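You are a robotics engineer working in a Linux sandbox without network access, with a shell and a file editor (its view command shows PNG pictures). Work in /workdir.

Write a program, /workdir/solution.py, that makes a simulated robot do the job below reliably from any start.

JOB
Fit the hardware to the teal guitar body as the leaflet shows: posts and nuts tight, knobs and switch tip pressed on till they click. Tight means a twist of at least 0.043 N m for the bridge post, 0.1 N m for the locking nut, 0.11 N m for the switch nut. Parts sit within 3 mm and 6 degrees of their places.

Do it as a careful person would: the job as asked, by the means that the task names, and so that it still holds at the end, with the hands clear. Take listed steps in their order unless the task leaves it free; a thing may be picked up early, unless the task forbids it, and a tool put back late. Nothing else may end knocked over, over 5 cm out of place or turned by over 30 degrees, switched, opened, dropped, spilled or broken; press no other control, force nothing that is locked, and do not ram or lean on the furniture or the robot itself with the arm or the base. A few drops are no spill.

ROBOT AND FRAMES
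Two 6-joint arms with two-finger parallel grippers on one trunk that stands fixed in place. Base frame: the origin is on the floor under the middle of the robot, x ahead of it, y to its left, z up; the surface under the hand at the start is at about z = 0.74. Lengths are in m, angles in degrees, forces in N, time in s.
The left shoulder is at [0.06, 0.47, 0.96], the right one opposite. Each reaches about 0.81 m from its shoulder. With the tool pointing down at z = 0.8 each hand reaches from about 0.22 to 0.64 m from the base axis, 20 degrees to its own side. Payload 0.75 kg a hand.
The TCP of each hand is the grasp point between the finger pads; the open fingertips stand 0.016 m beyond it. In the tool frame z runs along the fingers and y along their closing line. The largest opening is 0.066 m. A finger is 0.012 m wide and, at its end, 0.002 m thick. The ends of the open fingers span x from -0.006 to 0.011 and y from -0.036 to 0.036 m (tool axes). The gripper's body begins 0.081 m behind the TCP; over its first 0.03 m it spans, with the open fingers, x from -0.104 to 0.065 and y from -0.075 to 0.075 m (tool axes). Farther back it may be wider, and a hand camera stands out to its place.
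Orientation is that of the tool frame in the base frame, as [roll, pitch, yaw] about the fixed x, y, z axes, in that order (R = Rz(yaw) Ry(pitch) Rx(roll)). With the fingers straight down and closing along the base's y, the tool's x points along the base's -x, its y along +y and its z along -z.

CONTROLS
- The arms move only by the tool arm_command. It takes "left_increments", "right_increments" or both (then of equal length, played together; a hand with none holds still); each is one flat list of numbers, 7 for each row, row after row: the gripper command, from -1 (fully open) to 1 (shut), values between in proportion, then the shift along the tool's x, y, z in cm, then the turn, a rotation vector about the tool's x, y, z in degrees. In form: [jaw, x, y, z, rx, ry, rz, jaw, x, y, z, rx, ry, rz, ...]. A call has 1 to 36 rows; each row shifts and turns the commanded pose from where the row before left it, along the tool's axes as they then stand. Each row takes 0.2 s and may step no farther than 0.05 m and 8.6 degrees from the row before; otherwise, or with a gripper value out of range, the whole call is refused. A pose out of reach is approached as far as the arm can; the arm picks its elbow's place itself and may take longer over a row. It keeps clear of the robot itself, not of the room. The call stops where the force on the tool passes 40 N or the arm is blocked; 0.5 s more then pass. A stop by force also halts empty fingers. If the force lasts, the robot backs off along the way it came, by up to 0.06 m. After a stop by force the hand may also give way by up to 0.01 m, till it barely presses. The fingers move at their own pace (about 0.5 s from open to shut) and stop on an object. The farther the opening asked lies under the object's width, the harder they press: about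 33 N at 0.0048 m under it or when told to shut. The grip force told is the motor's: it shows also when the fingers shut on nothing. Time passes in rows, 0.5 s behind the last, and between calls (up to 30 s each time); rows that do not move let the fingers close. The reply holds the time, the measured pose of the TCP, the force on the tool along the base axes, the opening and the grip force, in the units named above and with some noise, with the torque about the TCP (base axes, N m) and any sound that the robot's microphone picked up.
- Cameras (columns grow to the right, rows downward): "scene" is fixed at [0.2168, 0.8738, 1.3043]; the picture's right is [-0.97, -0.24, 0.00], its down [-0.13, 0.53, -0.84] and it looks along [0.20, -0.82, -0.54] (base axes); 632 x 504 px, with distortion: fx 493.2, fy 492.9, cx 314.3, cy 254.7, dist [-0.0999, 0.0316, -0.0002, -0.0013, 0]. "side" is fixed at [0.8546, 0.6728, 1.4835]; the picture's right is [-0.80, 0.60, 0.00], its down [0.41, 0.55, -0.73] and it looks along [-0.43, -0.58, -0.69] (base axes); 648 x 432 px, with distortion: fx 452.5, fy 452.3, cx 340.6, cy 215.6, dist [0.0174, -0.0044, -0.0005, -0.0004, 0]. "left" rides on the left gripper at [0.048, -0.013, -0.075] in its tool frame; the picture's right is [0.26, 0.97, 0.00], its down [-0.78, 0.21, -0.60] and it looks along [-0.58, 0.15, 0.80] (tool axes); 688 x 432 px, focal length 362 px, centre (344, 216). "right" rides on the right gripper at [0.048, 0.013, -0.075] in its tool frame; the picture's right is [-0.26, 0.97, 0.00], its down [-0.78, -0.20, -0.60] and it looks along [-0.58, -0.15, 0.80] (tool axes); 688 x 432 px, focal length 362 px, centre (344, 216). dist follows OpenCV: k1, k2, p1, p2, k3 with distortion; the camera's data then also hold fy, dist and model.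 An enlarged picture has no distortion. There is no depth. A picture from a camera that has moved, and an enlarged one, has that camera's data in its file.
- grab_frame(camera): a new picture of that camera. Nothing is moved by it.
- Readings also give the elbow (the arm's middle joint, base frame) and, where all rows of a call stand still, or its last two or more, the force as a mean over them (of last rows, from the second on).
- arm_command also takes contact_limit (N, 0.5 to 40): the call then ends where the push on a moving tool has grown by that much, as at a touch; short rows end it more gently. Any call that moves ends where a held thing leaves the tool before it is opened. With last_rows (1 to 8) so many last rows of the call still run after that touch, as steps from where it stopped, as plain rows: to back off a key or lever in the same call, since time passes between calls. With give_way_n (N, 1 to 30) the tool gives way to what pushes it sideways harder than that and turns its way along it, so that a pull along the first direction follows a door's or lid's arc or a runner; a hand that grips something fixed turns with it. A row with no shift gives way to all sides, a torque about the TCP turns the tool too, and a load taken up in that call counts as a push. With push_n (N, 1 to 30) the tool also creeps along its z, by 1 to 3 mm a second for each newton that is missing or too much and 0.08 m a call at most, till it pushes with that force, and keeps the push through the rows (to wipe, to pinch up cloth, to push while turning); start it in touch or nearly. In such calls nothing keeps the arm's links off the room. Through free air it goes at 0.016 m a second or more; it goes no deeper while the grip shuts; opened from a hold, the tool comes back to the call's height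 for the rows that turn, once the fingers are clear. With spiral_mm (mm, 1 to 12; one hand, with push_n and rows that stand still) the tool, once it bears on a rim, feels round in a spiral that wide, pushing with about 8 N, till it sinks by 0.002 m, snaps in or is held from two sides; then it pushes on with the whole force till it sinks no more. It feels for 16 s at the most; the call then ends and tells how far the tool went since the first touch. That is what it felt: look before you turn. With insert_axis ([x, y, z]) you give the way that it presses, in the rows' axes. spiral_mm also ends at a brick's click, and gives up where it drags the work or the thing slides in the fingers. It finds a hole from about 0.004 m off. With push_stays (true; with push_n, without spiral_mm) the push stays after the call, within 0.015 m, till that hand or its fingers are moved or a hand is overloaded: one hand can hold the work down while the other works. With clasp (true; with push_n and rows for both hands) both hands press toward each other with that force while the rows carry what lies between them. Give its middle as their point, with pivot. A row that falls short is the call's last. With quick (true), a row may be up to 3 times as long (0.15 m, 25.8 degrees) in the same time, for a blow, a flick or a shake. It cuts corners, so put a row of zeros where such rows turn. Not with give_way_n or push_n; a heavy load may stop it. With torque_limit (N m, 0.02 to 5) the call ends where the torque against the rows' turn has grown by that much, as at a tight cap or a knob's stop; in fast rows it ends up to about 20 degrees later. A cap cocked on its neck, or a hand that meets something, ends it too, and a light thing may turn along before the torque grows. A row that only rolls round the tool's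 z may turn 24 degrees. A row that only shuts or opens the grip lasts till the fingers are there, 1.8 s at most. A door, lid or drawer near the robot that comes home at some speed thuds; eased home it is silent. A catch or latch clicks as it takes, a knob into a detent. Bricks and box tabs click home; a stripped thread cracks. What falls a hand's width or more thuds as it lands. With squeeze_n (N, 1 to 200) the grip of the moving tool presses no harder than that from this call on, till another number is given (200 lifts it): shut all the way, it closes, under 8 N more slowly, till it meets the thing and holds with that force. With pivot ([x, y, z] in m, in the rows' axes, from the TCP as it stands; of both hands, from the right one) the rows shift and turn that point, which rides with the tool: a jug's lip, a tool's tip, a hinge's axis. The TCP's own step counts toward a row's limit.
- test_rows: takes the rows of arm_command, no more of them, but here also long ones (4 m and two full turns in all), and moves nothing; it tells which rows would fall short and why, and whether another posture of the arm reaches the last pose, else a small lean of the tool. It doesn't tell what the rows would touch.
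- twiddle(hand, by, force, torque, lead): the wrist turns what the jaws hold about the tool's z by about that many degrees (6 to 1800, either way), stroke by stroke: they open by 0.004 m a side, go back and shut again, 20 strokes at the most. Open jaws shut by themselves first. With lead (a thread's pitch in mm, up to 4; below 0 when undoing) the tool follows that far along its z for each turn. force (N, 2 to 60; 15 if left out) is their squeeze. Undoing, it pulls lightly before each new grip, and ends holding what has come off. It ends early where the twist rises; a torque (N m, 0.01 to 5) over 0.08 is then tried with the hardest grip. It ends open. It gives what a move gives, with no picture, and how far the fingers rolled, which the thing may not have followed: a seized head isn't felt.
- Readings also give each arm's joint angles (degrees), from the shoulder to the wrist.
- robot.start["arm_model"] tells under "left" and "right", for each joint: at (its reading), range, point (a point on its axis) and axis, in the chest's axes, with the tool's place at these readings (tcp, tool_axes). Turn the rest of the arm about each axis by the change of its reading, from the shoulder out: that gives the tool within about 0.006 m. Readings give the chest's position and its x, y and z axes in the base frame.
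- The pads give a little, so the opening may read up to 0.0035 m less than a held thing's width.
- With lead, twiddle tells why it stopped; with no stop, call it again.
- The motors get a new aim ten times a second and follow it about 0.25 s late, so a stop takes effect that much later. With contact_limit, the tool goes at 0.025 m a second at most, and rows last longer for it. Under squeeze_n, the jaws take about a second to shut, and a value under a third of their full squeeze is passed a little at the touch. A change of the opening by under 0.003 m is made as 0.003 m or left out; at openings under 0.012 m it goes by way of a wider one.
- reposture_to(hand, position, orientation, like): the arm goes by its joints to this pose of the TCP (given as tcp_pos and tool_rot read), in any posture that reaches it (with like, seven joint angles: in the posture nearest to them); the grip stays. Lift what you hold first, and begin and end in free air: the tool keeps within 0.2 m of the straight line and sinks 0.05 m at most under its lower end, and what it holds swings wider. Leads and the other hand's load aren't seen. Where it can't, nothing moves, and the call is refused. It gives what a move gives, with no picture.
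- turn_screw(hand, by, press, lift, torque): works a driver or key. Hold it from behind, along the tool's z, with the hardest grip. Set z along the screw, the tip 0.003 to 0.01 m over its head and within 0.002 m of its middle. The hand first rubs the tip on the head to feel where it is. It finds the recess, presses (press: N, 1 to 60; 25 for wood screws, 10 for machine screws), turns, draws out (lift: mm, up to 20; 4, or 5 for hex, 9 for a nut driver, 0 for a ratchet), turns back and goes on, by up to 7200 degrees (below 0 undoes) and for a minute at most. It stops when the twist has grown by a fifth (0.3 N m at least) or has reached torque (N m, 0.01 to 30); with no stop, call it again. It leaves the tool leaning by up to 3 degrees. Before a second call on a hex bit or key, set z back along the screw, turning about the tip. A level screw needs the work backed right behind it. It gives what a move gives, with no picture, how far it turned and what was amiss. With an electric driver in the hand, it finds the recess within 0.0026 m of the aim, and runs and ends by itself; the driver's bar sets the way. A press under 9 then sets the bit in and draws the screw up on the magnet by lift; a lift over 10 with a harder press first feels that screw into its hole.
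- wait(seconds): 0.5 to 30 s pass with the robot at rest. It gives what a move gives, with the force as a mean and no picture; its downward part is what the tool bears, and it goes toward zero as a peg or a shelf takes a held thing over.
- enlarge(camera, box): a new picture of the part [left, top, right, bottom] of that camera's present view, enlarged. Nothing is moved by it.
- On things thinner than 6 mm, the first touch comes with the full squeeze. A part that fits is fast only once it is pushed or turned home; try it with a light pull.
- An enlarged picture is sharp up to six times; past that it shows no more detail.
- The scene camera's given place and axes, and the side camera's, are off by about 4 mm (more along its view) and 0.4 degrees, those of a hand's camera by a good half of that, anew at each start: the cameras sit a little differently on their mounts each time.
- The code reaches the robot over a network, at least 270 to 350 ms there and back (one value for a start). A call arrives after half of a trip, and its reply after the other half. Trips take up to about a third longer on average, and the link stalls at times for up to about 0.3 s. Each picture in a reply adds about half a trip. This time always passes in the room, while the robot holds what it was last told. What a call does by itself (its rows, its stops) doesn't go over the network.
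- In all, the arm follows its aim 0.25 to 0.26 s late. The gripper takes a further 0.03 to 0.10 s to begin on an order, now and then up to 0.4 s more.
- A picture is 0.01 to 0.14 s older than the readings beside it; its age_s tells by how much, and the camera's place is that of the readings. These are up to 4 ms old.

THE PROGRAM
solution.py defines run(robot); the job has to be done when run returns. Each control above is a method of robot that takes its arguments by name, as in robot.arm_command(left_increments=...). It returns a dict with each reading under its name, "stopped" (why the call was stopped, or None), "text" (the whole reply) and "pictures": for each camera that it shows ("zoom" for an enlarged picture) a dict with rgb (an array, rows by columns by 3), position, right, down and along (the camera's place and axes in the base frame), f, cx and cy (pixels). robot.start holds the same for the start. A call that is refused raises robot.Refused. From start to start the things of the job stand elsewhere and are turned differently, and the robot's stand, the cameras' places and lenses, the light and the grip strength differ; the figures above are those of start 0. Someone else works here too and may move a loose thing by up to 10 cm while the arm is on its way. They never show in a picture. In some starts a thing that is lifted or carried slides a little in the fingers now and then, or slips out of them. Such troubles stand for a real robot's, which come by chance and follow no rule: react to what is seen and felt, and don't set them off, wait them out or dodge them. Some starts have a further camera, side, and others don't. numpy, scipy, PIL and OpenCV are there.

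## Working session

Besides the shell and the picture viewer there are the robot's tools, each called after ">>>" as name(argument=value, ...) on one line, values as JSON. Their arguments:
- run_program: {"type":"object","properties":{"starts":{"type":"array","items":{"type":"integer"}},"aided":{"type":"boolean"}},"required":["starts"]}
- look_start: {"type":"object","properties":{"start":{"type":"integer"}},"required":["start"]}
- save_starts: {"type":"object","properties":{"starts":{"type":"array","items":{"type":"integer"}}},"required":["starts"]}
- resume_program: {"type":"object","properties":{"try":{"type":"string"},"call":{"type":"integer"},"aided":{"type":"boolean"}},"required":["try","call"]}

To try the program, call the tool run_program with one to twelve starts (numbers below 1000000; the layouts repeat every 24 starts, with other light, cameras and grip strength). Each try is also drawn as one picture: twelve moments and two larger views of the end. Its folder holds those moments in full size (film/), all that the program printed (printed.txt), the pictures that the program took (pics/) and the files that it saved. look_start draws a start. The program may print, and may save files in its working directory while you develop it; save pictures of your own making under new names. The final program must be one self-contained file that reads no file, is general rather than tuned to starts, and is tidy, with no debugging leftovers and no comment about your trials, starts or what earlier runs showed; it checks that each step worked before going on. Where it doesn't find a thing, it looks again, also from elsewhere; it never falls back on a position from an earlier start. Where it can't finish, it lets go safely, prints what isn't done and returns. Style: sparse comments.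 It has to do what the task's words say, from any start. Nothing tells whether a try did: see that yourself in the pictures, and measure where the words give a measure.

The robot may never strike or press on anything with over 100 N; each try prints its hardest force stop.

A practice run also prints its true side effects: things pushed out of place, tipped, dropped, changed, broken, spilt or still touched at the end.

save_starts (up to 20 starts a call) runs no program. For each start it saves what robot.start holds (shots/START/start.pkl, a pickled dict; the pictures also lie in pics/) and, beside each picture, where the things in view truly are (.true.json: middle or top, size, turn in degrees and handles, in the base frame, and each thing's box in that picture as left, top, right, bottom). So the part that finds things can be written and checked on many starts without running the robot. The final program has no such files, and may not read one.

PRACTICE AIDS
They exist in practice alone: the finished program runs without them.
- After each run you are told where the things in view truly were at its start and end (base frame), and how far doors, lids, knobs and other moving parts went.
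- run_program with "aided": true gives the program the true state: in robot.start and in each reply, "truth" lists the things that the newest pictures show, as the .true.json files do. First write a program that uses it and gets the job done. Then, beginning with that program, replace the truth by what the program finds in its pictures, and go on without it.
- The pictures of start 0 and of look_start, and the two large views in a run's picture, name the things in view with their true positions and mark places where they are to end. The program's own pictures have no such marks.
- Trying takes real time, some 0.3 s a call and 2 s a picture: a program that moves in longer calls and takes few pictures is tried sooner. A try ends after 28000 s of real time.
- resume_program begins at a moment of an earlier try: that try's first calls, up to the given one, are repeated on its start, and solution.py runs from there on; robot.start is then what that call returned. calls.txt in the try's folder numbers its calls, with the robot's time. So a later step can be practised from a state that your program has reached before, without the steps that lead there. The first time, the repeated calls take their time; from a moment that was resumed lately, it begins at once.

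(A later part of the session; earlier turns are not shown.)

```bash
cd /workdir && wc -l src/p*.py && cat src/p1_core.py src/p2_vision.py
```

```text
   419 src/p1_core.py
   242 src/p2_vision.py
   101 src/p3_models.py
   161 src/p4_calibrate.py
   200 src/p5_world.py
   122 src/p6_motion.py
   228 src/p7_find.py
   238 src/p8_plan.py
   356 src/p9_skills.py
   150 src/pA_job.py
  2217 total
"""Fits the hardware to the teal guitar body in the order of the leaflet."""
import itertools

import cv2
import numpy as np
from scipy.sparse import coo_matrix
from scipy.sparse.csgraph import connected_components
from scipy.spatial.distance import cdist
from scipy.spatial.transform import Rotation

MM = 0.001
UP = np.array([0., 0., 1.])
JOINTS = [0, 1, 3, 4, 5, 6]
WIDE = 0.066
BENCH = 0.74
rad, deg, norm = np.radians, np.degrees, np.linalg.norm


class Trouble(Exception):
    """A step did not work and may be tried again."""


def require(condition, complaint):
    if not condition:
        raise Trouble(complaint)


# ---------------------------------------------------------------- geometry

def unit(v):
    v = np.asarray(v, float)
    return v / np.maximum(norm(v, axis=-1, keepdims=True), 1e-12)


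def turn(v):
    return Rotation.from_rotvec(v).as_matrix()


def rotvec(R):
    return Rotation.from_matrix(R).as_rotvec()


def about(k, angle):
    c, s = np.cos(angle), np.sin(angle)
    i, j = (k + 1) % 3, (k + 2) % 3
    R = np.zeros(np.shape(angle) + (3, 3))
    R[..., k, k], R[..., i, i], R[..., j, j], R[..., j, i], R[..., i, j] = 1, c, c, s, -s
    return R


def flip(R):
    return np.swapaxes(R, -1, -2)


def apply(R, v):
    return (R @ np.asarray(v, float)[..., None])[..., 0]


def square(M):
    U, _, V = np.linalg.svd(M)
    return U @ V


def heading(a):
    return about(2, rad(a))[..., 0]


def bearing(v):
    return deg(np.arctan2(v[..., 1], v[..., 0]))


def wrap(a):
    return (a + 180) % 360 - 180


def angle_between(a, b):
    return deg(np.arccos(np.clip(np.sum(unit(a) * unit(b), -1), -1, 1)))


def hand_axes(yaw=0., lean=0., roll=0.):
    """Fingers down and swung forward by lean, the camera looking toward the bearing yaw."""
    return about(2, rad(yaw)) @ about(0, rad(roll)) @ about(1, rad(180 - np.asarray(lean, float)))


class Pose:
    def __init__(self, p=(0, 0, 0), R=np.eye(3)):
        self.p, self.R = np.array(p, float), np.array(R, float)

    def __matmul__(self, other):
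        if isinstance(other, Pose):
            return Pose(self.p + apply(self.R, other.p), self.R @ other.R)
        return self.p + apply(self.R, other)

    def __add__(self, shift):
        return Pose(self.p + shift, self.R)

    def __getitem__(self, i):
        shape = np.broadcast_shapes(self.p.shape[:-1], self.R.shape[:-2])
        return Pose(np.broadcast_to(self.p, shape + (3,))[i], np.broadcast_to(self.R, shape + (3, 3))[i])

    @property
    def inv(self):
        return Pose(-apply(flip(self.R), self.p), flip(self.R))

    @property
    def axis(self):
        return self.R[..., 2]

    def turned(self, R, point):
        return Pose(point + apply(R, self.p - point), R @ self.R)


# ---------------------------------------------------------------- pictures

def gradients(rgb):
    gx, gy = (cv2.Sobel(rgb, cv2.CV_32F, *d, scale=1 / 8) for d in ((1, 0), (0, 1)))
    return np.dstack([cv2.transform(a * b, np.full((1, 3), 1 / 3)) for a, b in ((gx, gx), (gx, gy), (gy, gy))])


class Picture:
    copies = {}

    def __init__(self, rgb, f, centre, pose):
        self.rgb, self.f, self.c, self.pose = rgb, f, np.array(centre, float), pose
        self.fingers, self.levels = [], {}

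    def project(self, X):
        c = (np.asarray(X) - self.pose.p) @ self.pose.R
        return c[..., :2] / np.maximum(c[..., 2:], 1e-4) * self.f + self.c

    def ray(self, uv):
        uv = (np.asarray(uv, float) - self.c) / self.f
        return np.concatenate([uv, np.ones_like(uv[..., :1])], -1) @ self.pose.R.T

    def on_level(self, uv, z):
        d = self.ray(uv)
        return self.pose.p + d * (z - self.pose.p[2]) / np.minimum(d[..., 2:], -1e-3)

    def grain(self, X):
        """Size of a pixel at X."""
        return max((X - self.pose.p) @ self.pose.axis, 0.02) / self.f

    def free(self):
        """Mask of what the fingers leave in view."""
        if 'free' not in self.levels:
            mask = np.zeros(self.rgb.shape[:2], np.uint8)
            mask[2:-2, 2:-2] = 1
            for corners in self.fingers:
                uv = np.clip(corners[:, :2] / np.maximum(corners[:, 2:], 5 * MM) * self.f + self.c, -3e4, 3e4)
                cv2.fillConvexPoly(mask, cv2.convexHull(uv.astype(np.int32)), 0)
            self.levels['free'] = mask
        return self.levels['free']

    def sees(self, X):
        uv = np.round(self.project(X)).astype(int)
        h, w = self.rgb.shape[:2]
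        return self.free()[np.clip(uv[..., 1], 0, h - 1), np.clip(uv[..., 0], 0, w - 1)] > 0

    def shrunk(self, factor):
        """A smaller copy that carries its colour gradients; the latest copies are kept."""
        key = self, max(0, int(round(2 * np.log2(factor))))
        small = self.copies.pop(key, None)
        if small is None:
            s = 2 ** (-key[1] / 2)
            whole = max(1, int(0.5 / s))
            rows, columns = np.array(self.rgb.shape[:2]) // whole
            coarse = cv2.resize(self.rgb[:rows * whole, :columns * whole].astype(np.float32), (columns, rows), interpolation=cv2.INTER_AREA)
            blurred, shift = cv2.GaussianBlur(coarse, (0, 0), 0.8 / s / whole), s * (whole - 1) / 2
            frame, size = np.array([[s * whole, 0, shift], [0, s * whole, shift]]), (int(self.rgb.shape[1] * s), int(self.rgb.shape[0] * s))
            small = Picture(cv2.warpAffine(blurred, frame, size, borderMode=cv2.BORDER_REPLICATE), self.f * s, self.c * s, None)
            small.fingers, small.tensor = self.fingers, gradients(small.rgb)
            while sum(p.rgb.size for p in self.copies.values()) > 3e6 or len(self.copies) > 60:
                del self.copies[next(iter(self.copies))]
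        small.pose, self.copies[key] = self.pose, small
        return small


# ---------------------------------------------------------------- arms

class Arm:
    LOW = rad([-120, -60, 22, -140, 12, -169])
    HIGH = rad([120, 70.5, 150, 140, 122, 169])
    STIFFNESS = np.array([245, 245, 245, 120, 140, 10])

    def __init__(self, bot, side):
        self.bot, self.side, self.sign = bot, side, 1 if side == 'right' else -1
        start = bot.robot.start
        model = start['arm_model'][side]
        points, q = np.array(model['point']), rad(model['at'])[JOINTS]
        self.shoulder = points[1] + start['chest position']
        upper = points[3] - points[1]
        self.links = norm(upper), norm(points[5] - points[3]), norm(model['tcp'] - points[5])
        self.crank = np.arctan2(upper @ heading(deg(self.sign * q[0])), upper[2]) - q[1]
        tool = Pose(np.add(model['tcp'], start['chest position']), square(np.array(model['tool_axes']).T))
        self.lens = tool.inv @ camera_pose(start['pictures'][side])
        self.offset, self.mount = np.zeros(6), np.zeros(6)
        self.jaw, self.held = -1., None
        self.read(start)
        self.aim, self.bias = self.q.copy(), np.zeros((2, 6))

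    def skeleton(self, q):
        swing = about(2, self.sign * q[..., 0])
        elbow = self.shoulder + self.links[0] * (swing @ about(1, q[..., 1] + self.crank))[..., 2]
        R = swing @ about(1, q[..., 1] + q[..., 2])
        wrist = elbow + self.links[1] * R[..., 2]
        R = R @ about(2, self.sign * q[..., 3]) @ about(1, q[..., 4]) @ about(2, self.sign * q[..., 5])
        return elbow, wrist, Pose(wrist + self.links[2] * R[..., 2], R)

    def forward(self, q):
        return self.skeleton(np.asarray(q))[2]

    def inverse(self, pose):
        a, b, c = self.links
        w = pose.p - c * pose.axis - self.shoulder
        swing, d = np.arctan2(w[..., 1], w[..., 0]), norm(w, axis=-1)
        bend = np.arccos(np.clip((d * d - a * a - b * b) / (2 * a * b), -1, 1))
        lift = np.arccos(w[..., 2] / d) - np.arctan2(b * np.sin(bend), a + b * np.cos(bend))
        M = flip(about(2, swing) @ about(1, lift + bend)) @ pose.R
        return np.stack([self.sign * swing, lift - self.crank, bend + self.crank,
                         self.sign * np.arctan2(M[..., 1, 2], M[..., 0, 2]), np.arccos(np.clip(M[..., 2, 2], -1, 1)),
                         self.sign * np.arctan2(M[..., 2, 1], -M[..., 2, 0])], -1)

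    def tool(self, q=None):
        """Where the tool truly is at these readings."""
        return self.forward((self.q if q is None else q) + self.offset)

    def solve(self, pose):
        return self.inverse(pose) - self.offset

    def reach(self, pose):
        """Like solve, but leans the tool about its fingertips by as much as keeps the elbow bent."""
        a, b, c = self.links
        for _ in range(3):
            wrist = pose.p - c * pose.axis - self.shoulder
            hinge = np.cross(pose.axis, unit(wrist))
            excess = norm(wrist, axis=-1, keepdims=True) - norm([a + b * np.cos(rad(26) - self.crank), b * np.sin(rad(26) - self.crank)])
            pose = pose.turned(turn(unit(hinge) * np.clip(excess / (c + PAD[2]), 0, 0.1)), pose @ PAD)
        return np.clip(self.solve(pose), self.LOW - rad(4), self.HIGH - rad(1))

    def room(self, q):
        """Degrees to the nearest joint limit, or about so many to where the wrist would meet the trunk."""
        reach = self.links[0] * np.sin(q[..., 1:2] + self.crank) + self.links[1] * np.sin(q[..., 1:2] + q[..., 2:3])
        wrist = self.shoulder + reach * heading(deg(self.sign * q[..., 0]))
        return np.minimum(deg(np.minimum(q - self.LOW, self.HIGH - q).min(-1)), 500 * (norm(wrist[..., :2], axis=-1) - 0.18))

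    def eye(self):
        return Pose(self.lens.p + self.mount[:3], turn(self.mount[3:]) @ self.lens.R)

    def jacobian(self, q):
        here, there = self.forward(q), self.forward(q + 1e-5 * np.eye(6))
        return np.c_[there.p - here.p, rotvec(there.R @ here.R.T)].T / 1e-5

    def leverage(self, q, point):
        """How each joint moves a point of the tool."""
        J = self.jacobian(q + self.offset)
        return J[:3] + np.cross(J[3:].T, self.tool(q).R @ point).T

    def read(self, reply):
        s = self.side
        q = rad(reply[s + '_joint angles'])[JOINTS]
        pose = self.forward(q)
        seen = Rotation.from_euler('xyz', reply[s + '_tool_rot'], degrees=True).as_matrix()
        weight = np.array([8, 8, 8, 1, 1, 1.])
        miss = np.r_[reply[s + '_tcp_pos'] - pose.p, rotvec(seen @ pose.R.T)]
        A = np.vstack([self.jacobian(q) * weight[:, None], np.eye(6)])
        self.q = q + np.linalg.lstsq(A, np.r_[miss * weight, np.zeros(6)], rcond=None)[0]
        self.opening, self.squeeze = reply[s + '_opening'], reply[s + '_grip_force']
        self.force = np.array(reply.get(s + '_mean force', reply[s + '_contact_force']))
        self.torque = np.array(reply[s + '_torque'])

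    def rows(self, path):
        """Tool increments along a list of joint aims; a number in the list sets the jaw's opening."""
        rows = []
        for q in path:
            if np.ndim(q) == 0:
                self.jaw = float(np.clip(1 - 2 * q / WIDE, -1, 1))
                continue
            n = 1
            while True:
                poses = self.forward(np.linspace(self.aim, q, n + 1))
                steps = poses[:-1].inv @ poses[1:]
                if norm(steps.p, axis=1).max() < 0.049 and deg(norm(rotvec(steps.R), axis=1)).max() < 8.5:
                    break
                n += 1
            rows += np.c_[np.full(n, self.jaw), steps.p * 100, deg(rotvec(steps.R))].tolist()
            self.aim = np.array(q)
        return rows

    def play(self, path, **options):
        rows = self.rows(path)
        for i in range(0, len(rows), 36):
            reply = self.bot.call('arm_command', **{self.side + '_increments': np.ravel(rows[i:i + 36]).tolist()}, **options)
            if reply['stopped'] or self.side + ' hand out of reach' in reply['text']:
                self.jaw = rows[i:i + 36][-1][0]
                self.reset()
                break
        return reply

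    def relax(self):
        """Takes the aim back, so that it just holds the arm where it is."""
        self.play([self.q + self.lags(self.q).mean(0)])

    def reset(self):
        """Like relax, when it is not known where the robot aims."""
        self.aim = self.q + self.lags(self.q).mean(0)
        pose = self.forward(self.aim)
        try:
            self.bot.call('reposture_to', hand=self.side, position=pose.p.tolist(), like=np.insert(deg(self.aim), 2, 0).tolist(),
                          orientation=Rotation.from_matrix(pose.R).as_euler('xyz', degrees=True).tolist())
        except self.bot.robot.Refused as refusal:
            print(refusal)

    def lags(self, q):
        """How far each joint's aim must lead to turn it down and to turn it up, for sag and friction."""
        reach = norm((self.skeleton(q)[1] - self.shoulder)[:2])
        sag = rad([0, -0.32 - 1.9 * reach, -0.55, 0, -0.12, 0])
        friction = rad([0.25, 0.42 + 0.85 * reach, 0.42, 0.14, 0.1, 0.33])
        return np.array([sag - friction, sag + friction]) + self.bias

    def strain(self):
        """How far the aim lies beyond the tool, more than sag and friction account for."""
        lead = self.aim - self.q
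        return self.jacobian(self.q)[:3] @ (lead - np.clip(lead, *self.lags(self.q)))

    def learn(self, before, gain):
        moved = np.array([self.q - before < -rad(0.08), self.q - before > rad(0.08)])
        miss = np.clip(self.aim - self.q - self.lags(self.q), -rad(0.5), rad(0.5)) * moved
        self.bias = self.bias + gain * (0.6 * miss + 0.4 * miss.sum(0))

    def move(self, goals, gain=0., rest=1, push=0.):
        """Goes through joint goals, aiming ahead of each and pushing straight down by push; a number among them sets the jaw's opening."""
        path, before, last, lead = [], self.q, self.q, self.aim - self.q
        for goal in goals:
            if np.ndim(goal):
                down, up = self.lags(goal)
                lead = np.where(abs(goal - last) < rad(0.03), np.clip(lead, down, up), np.where(goal > last, up, down))
                before, last, goal = last, goal, goal + lead - (push and push * self.leverage(goal, PAD)[2] / self.STIFFNESS)
            path.append(goal)
        reply = self.play(path + path[-1:] * rest)
        if not reply['stopped']:
            self.learn(self.q - (last - before) * 3, gain)
        return reply

    def nudge(self, point, shift, way, gain=0.5, give=1.5 * MM):
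        """Shifts a point of the tool without turning the aim, which keeps the robot's own solver steady.

        The three big joints are aimed through their dead bands; along way the point may miss by about give."""
        J = self.jacobian(self.aim)
        follow = np.vstack([np.eye(3), -np.linalg.solve(J[3:, 3:], J[3:, :3])])
        J = self.leverage(self.q, point)
        weight = (np.eye(3) - np.outer(way, way)) / (0.3 * MM) + np.outer(way, way) / give
< truncated lines 364-367 >
            aims = np.tile(best, (len(steps) ** len(joints), 1))
            aims[:, joints] = np.stack(np.meshgrid(*[steps] * len(joints)), -1).reshape(-1, len(joints))
            dq = aims @ follow.T
            dq[:, :3] = lead + aims - np.clip(lead + aims, down, up)
            doubt = (aims - dq[:, :3]) / (up - down) * (0.3 + 1.2 * (dq[:, :3] != 0))
            best = aims[(np.sum(((dq @ J.T - shift) @ weight) ** 2, 1) + np.sum(doubt ** 2 * (0.5, 4, 1.5), 1)).argmin()]
        if best.any():
            before, aim = self.q, self.inverse(Pose(self.forward(self.aim + follow @ best).p, self.forward(self.aim).R))
            require(not self.play(np.linspace(self.aim, aim, 3 + int(norm(shift) / (3 * MM)))[1:])['stopped'], 'the hand was stopped')
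            self.learn(before, gain)

    def grip(self, opening, **options):
        return self.play([opening, self.aim], **options)

    def look(self, at=None, half=0., at_load=False):
        """A picture from the hand camera, enlarged to half a height of half round the point at."""
        if at is None:
            data = self.bot.call('grab_frame', camera=self.side)['pictures'][self.side]
        else:
            c = (self.tool() @ self.eye()).inv @ at
            c[2] = max(c[2], 0.03)
            h = np.clip(half * 362 / c[2], 36, 215)
            w = h * 688 / 432
            u, v = np.clip(344 + 362 * c[0] / c[2], w, 688 - w), np.clip(216 + 362 * c[1] / c[2], h, 432 - h)
            box = [float(x) for x in (u - w, v - h, u + w, v + h)]
            data = self.bot.call('enlarge', camera=self.side, box=box)['pictures']['zoom']
        self.q = self.inverse(camera_pose(data) @ self.lens.inv)
        picture = Picture(data['rgb'], data['f'], (data['cx'] - 0.5, data['cy'] - 0.5), None)
        picture.arm, picture.q, picture.opening, picture.fingers = self, self.q.copy(), self.opening, self.masks(not at_load)
        return self.place_picture(picture)

    def place_picture(self, picture):
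        picture.tool = self.tool(picture.q)
        picture.pose = picture.tool @ self.eye()
        return picture

    def masks(self, load=True):
        """Corners of what stands in the camera's view, in its frame."""
        return [self.eye().inv @ corners for corners in finger_hulls(self.opening) + self.load() * load]

    def load(self):
        return [self.held.grip @ self.held.kind.shape.corners] if self.held else []


def camera_pose(data):
    return Pose(data['position'], square(np.array([data['right'], data['down'], data['along']]).T))


class Bot:
    def __init__(self, robot):
        self.robot, self.calls, self.clicks = robot, 0, 0
        self.left, self.right = self.arms = Arm(self, 'left'), Arm(self, 'right')

    def call(self, name, **arguments):
        reply = getattr(self.robot, name)(**arguments)
        self.calls += 1
        self.clicks += any(sound in reply.get('text', '').partition('heard')[2] for sound in ('snap', 'click'))
        if 'clock' in reply:
            for arm in self.arms:
                arm.read(reply)
        return reply

    def nearer(self, X):
        return min(self.arms, key=lambda arm: norm(X - arm.shoulder))


# ---------------------------------------------------------------- edge models

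class Turned:
    """A solid of revolution, from its outline of (radius, height) in mm, walked with the inside on the left."""

    def __init__(self, outline, faint=()):
        self.outline = np.array(outline, float) * MM
        self.faint, self.cache = faint, {}
        self.radius, self.height = self.outline.max(0)
        self.solid = np.zeros((600, 250), np.uint8)
        cv2.fillPoly(self.solid, [np.round(self.outline * 1e4 + [10, 100]).astype(np.int32)], 1)
        self.solid[:, :11] = self.solid[:, 11:12]
        self.solid = cv2.erode(self.solid, np.ones((3, 3), np.uint8))
        r, z = resample(self.outline, 0.7 * MM)[0].T
        self.cloud = np.vstack([circle(0, 0, z, r, 8 + int(9000 * r)) for r, z in zip(r, z)])
        self.corners = np.vstack([circle(0, 0, z, r, 12) for r, z in cv2.convexHull(np.float32(self.outline))[:, 0] if r > 0])

    def edges(self, eye, step):
        """Points and tangents of the creases and silhouettes that show from eye."""
        eye = eye - UP * self.height / 2
        key = tilt, far, step = 4 * round(deg(np.arctan2(np.hypot(*eye[:2]), eye[2])) / 4), round(np.log2(norm(eye))), step
        if key not in self.cache:
            self.cache[key] = self.trace(about(1, rad(tilt)) @ UP * 2. ** far + UP * self.height / 2, step)
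        return self.cache[key] @ about(2, -np.arctan2(eye[1], eye[0]))

    def trace(self, eye, step):
        points, tangents = [], []
        for i, ((r, z), (r1, z1)) in enumerate(zip(self.outline, np.roll(self.outline, -1, 0))):
            if r > 0 and i not in self.faint:
                a = np.linspace(0, 2 * np.pi, max(8, int(2 * np.pi * r / step)), endpoint=False)
                points.append(np.c_[r * np.cos(a), r * np.sin(a), np.full(len(a), z)])
                tangents.append(np.c_[-np.sin(a), np.cos(a), 0 * a])
            if z1 - z > 0.9 * MM and r > 0:
                c = (r + (r1 - r) / (z1 - z) * (eye[2] - z)) / max(norm(eye[:2]), 1e-6)
                n = max(1, int(np.hypot(r1 - r, z1 - z) / step))
                for side in (-1, 1) if abs(c) < 1 else ():
                    out = heading(bearing(eye) + side * deg(np.arccos(c)))
                    foot, along = out * r + UP * z, out * (r1 - r) + UP * (z1 - z)
                    points.append(foot + along * (np.arange(n)[:, None] + 0.5) / n)
                    tangents.append(np.tile(unit(along), (n, 1)))
        edges = np.array([np.vstack(points), np.vstack(tangents)])
        return edges[:, ~self.hides(edges[0], eye)]

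    def hides(self, points, eye):
        march = np.r_[0.2, 0.4, 0.7, np.arange(1, 36, 0.7)] * MM
        X = points[:, None] + unit(eye - points)[:, None] * march[:, None]
        r = np.clip(np.hypot(X[..., 0], X[..., 1]) * 1e4 + 10.5, 0, 249).astype(int)
        return self.solid[np.clip(X[..., 2] * 1e4 + 100.5, 0, 599).astype(int), r].any(1)


class Drawn:
    """Closed curves that show from above, in mm; walls are counter-clockwise curves that show where they face the eye."""

    def __init__(self, *curves, walls=()):
        self.curves, self.walls, self.cache = curves, walls, {}

    def edges(self, eye, step):
        if step not in self.cache:
            found = [(*resample(np.array(c) * MM, step), i >= len(self.curves)) for i, c in enumerate([*self.curves, *self.walls])]
            self.cache[step] = [np.concatenate(a) for a in zip(*[(p, t, np.full(len(p), wall)) for p, t, wall in found])]
        points, tangents, wall = self.cache[step]
        seen = ~wall | (np.sum(np.cross(tangents, UP) * unit(eye - points), 1) > 0.1)
        return points[seen], tangents[seen]


class Flat(Drawn):
    """A flat part: its outline at the top, further tiers of its body, and other curves that show on it."""

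    def __init__(self, outline, *marks, tiers=(), walls=()):
        super().__init__(outline, *tiers, *marks, walls=walls)
        tops = [np.array(c) * MM for c in (outline, *tiers)]
        self.radius, self.height = norm(tops[0][:, :2], axis=1).max(), tops[-1][0, 2]
        self.cloud = np.vstack([filled(c) for c in tops])
        rim = resample(tops[0], 6 * MM)[0]
        self.corners = np.vstack([rim, rim * (1, 1, 0), *tops[1:]])


class Group:
    """Shapes at their places, in mm."""

    def __init__(self, *members):
        self.members = [(shape, np.array(at, float) * MM) for shape, at in members]

    def edges(self, eye, step):
        found = []
        for shape, at in self.members:
            points, tangents = shape.edges(eye - at, step)
            edges = np.c_[points + at, tangents]
            for other, there in self.members:
                if isinstance(other, Turned) and there is not at and norm((there - at)[:2]) < 10 * MM:
                    edges = edges[~other.hides(edges[:, :3] - there, eye - there)]
            found.append(edges)
        return np.split(np.vstack(found), 2, 1)


class Above:
    """What shows of a shape above a height in mm."""

    def __init__(self, shape, z):
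        self.shape, self.z = shape, z * MM

    def edges(self, eye, step):
        edges = np.array(self.shape.edges(eye, step))
        return edges[:, edges[0, :, 2] > self.z]


def resample(curve, step):
    """Evenly spaced points and tangents of a closed curve."""
    closed = np.vstack([curve, curve[:1]])
    run = np.r_[0, np.cumsum(norm(np.diff(closed, axis=0), axis=1))]
    n = max(6, int(run[-1] / step))
    s = (np.arange(n) + 0.5) * run[-1] / n
    i = np.searchsorted(run, s) - 1
    along = unit(closed[i + 1] - closed[i])
    return closed[i] + along * (s - run[i])[:, None], along


def filled(curve, step=0.7 * MM):
    """Points that cover the inside of a level curve."""
    low = curve.min(0)
    cells = np.round((curve - low)[:, 1::-1] / step).astype(np.int32)
    inside = np.argwhere(cv2.fillPoly(np.zeros(cells.max(0)[::-1] + 1, np.uint8), [cells], 1))
    return low + np.c_[inside, 0 * inside[:, 0]] * step


def level(points, z):
    return np.c_[np.array(points, float)[:, :2], np.full(len(points), z)]


def circle(x, y, z, r, n=32):
    a = np.linspace(0, 2 * np.pi, n, endpoint=False)
    return np.c_[x + r * np.cos(a), y + r * np.sin(a), 0 * a + z]


def oblong(x, y, z, length, width, corner):
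    a = rad(np.arange(4)[:, None] * 90 + np.linspace(0, 90, 9)).ravel()
    sx, sy = np.repeat([1, -1, -1, 1], 9), np.repeat([1, 1, -1, -1], 9)
    points = np.c_[x + sx * (length / 2 - corner) + corner * np.cos(a), y + sy * (width / 2 - corner) + corner * np.sin(a), 0 * a + z]
    return points[norm(points - np.roll(points, 1, 0), axis=1) > 1e-6]


# ---------------------------------------------------------------- fitting

def edge_strength(tensor, nx, ny):
    across = tensor[..., 0] * nx * nx + 2 * tensor[..., 1] * nx * ny + tensor[..., 2] * ny * ny
    along = tensor[..., 0] + tensor[..., 2] - across
    return np.maximum(np.sqrt(np.maximum(across, 0)) - 1.5 * np.sqrt(np.maximum(along, 0)), 0)


def saturate(strength):
    return strength ** 2 / (strength ** 2 + 5.)


def outline_in(picture, shape, pose, step):
    """The model's edge points in the room and in the picture, with their normals there."""
    points, tangents = shape.edges(pose.inv @ picture.pose.p, step)
    X = pose @ points
    uv = picture.project(X)
    t = unit(picture.project(X + tangents @ pose.R.T * 1e-4) - uv)
    return X, uv, np.c_[t[:, 1], -t[:, 0]]


def probe(picture, shape, pose, slack, step, within=1.):
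    """Seeks the nearest picture edge across each model edge; gives its distance and how well it matches."""
    small = picture.shrunk(slack / 1.6 / picture.grain(pose.p))
    X, uv, n = outline_in(small, shape, pose, step)
    seen = small.sees(X) & (norm(X - picture.pose.p, axis=1) < within)
    X, uv, n = X[seen], uv[seen], n[seen]
    if len(X) < 6:
        return None
    grain = (X - small.pose.p) @ small.pose.axis / small.f
    spread = max(slack / np.median(grain), 0.7)
    offsets = np.linspace(-3, 3, 19) * spread
    taps = (uv[:, None] + n[:, None] * offsets[:, None]).astype(np.float32)
    s = edge_strength(cv2.remap(small.tensor, taps, None, cv2.INTER_LINEAR), n[:, :1], n[:, 1:])
    a, b, c = s[:, :-2], s[:, 1:-1], s[:, 2:]
    d = offsets[1:-1] + spread / 3 * np.clip(0.5 * (a - c) / np.minimum(a - 2 * b + c, -1e-6), -0.5, 0.5)
    match = saturate(b) * ((b >= a) & (b >= c)) * np.exp(-0.5 * (d / spread) ** 2)
    i = np.arange(len(X)), match.argmax(1)
    across = n @ small.pose.R[:, :2].T
    rays = X - small.pose.p
    slope = across - small.pose.axis * (np.sum(across * rays, 1) / (rays @ small.pose.axis))[:, None]
    return X, slope, d[i] * grain, match[i], seen.mean()


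def freedom(*ways):
    """Rows of (shift, turn) that a fit may use, each scaled to one standard deviation."""
    return np.array([np.r_[way * size, 0, 0, 0] if kind == 'shift' else np.r_[0, 0, 0, way * rad(size)]
                     for kind, way, size in ((k, np.array(w, float), s) for k, w, s in ways)])


def level_freedom(shift=0.01, height=0., yaw=0.):
    return freedom(('shift', (1, 0, 0), shift), ('shift', (0, 1, 0), shift), ('shift', UP, height), ('turn', UP, yaw))


def fit(pictures, shape, pose, ways, slacks=(0.8, 0.5, 0.3, 0.2, 0.15), step=0.6 * MM, pivot=None):
    """Refines a pose against the pictures; gives it with the share of its edges that match and that show."""
    start, x = pose, np.zeros(len(ways))
    pivot = start.p if pivot is None else pivot
    for slack in [*slacks, slacks[-1]]:
        found = [f for f in (probe(p, shape, pose, slack * MM, step) for p in pictures) if f]
        if not found:
            return start, 0., 0.
        X, slope, d, match = (np.concatenate([f[k] for f in found]) for k in range(4))
        A = np.c_[slope, np.cross(X - pivot - (x @ ways)[:3], slope)] @ ways.T
        dx = np.zeros(len(ways))
        for _ in range(3):
            w = match / (1 + ((d - A @ dx) / (0.6 * slack * MM)) ** 2) / (2 * slack * MM) ** 2
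            dx = np.linalg.solve(A.T * w @ A + np.eye(len(ways)), A.T @ (w * d) - x)
        x += dx
        move = x @ ways
        pose = start.turned(turn(move[3:]), pivot) + move[:3]
    return pose, float(match.mean()), float(np.mean([f[4] for f in found]))


def responses(small):
    """For twelve directions, how much more of an edge each pixel shows than its surroundings."""
    if 'responses' not in small.levels:
        maps = np.float32([saturate(edge_strength(small.tensor, np.cos(a), np.sin(a))) for a in np.arange(12) * np.pi / 12])
        maps = np.where(small.free() > 0, maps - cv2.blur(maps.mean(0), (7, 7)), np.float32(0.12))
        small.levels['responses'] = np.pad(maps, ((0, 0), (100, 100), (100, 100)), constant_values=0.05)
    return small.levels['responses']


def scores(small, uv, normals, r):
    """The summed response under these edge pixels, for each shift of up to r pixels."""
    windows = np.lib.stride_tricks.sliding_window_view(responses(small), (2 * r + 1,) * 2, (1, 2))
    u, v = np.clip(np.round(uv).astype(int) + 100 - r, 0, np.array(windows.shape[2:0:-1]) - 1).T
    return windows[np.round(np.arctan2(normals[:, 1], normals[:, 0]) * 12 / np.pi).astype(int) % 12, v, u].sum(0)


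def slide(picture, shape, pose, reach, grain=0.45 * MM, step=1. * MM):
    """Slides the model's picture about by up to reach; gives the best score and the pose on the same level."""
    small = picture.shrunk(grain / picture.grain(pose.p))
    X, uv, n = outline_in(small, shape, pose, step)
    r = int(min(reach / small.grain(pose.p), 48)) + 1
    _, best, _, at = cv2.minMaxLoc(scores(small, uv, n, r))
    middle = X.mean(0)
    moved = small.on_level(small.project(middle) + at - r, middle[2])
    return best / len(X), pose + (moved - middle)
```

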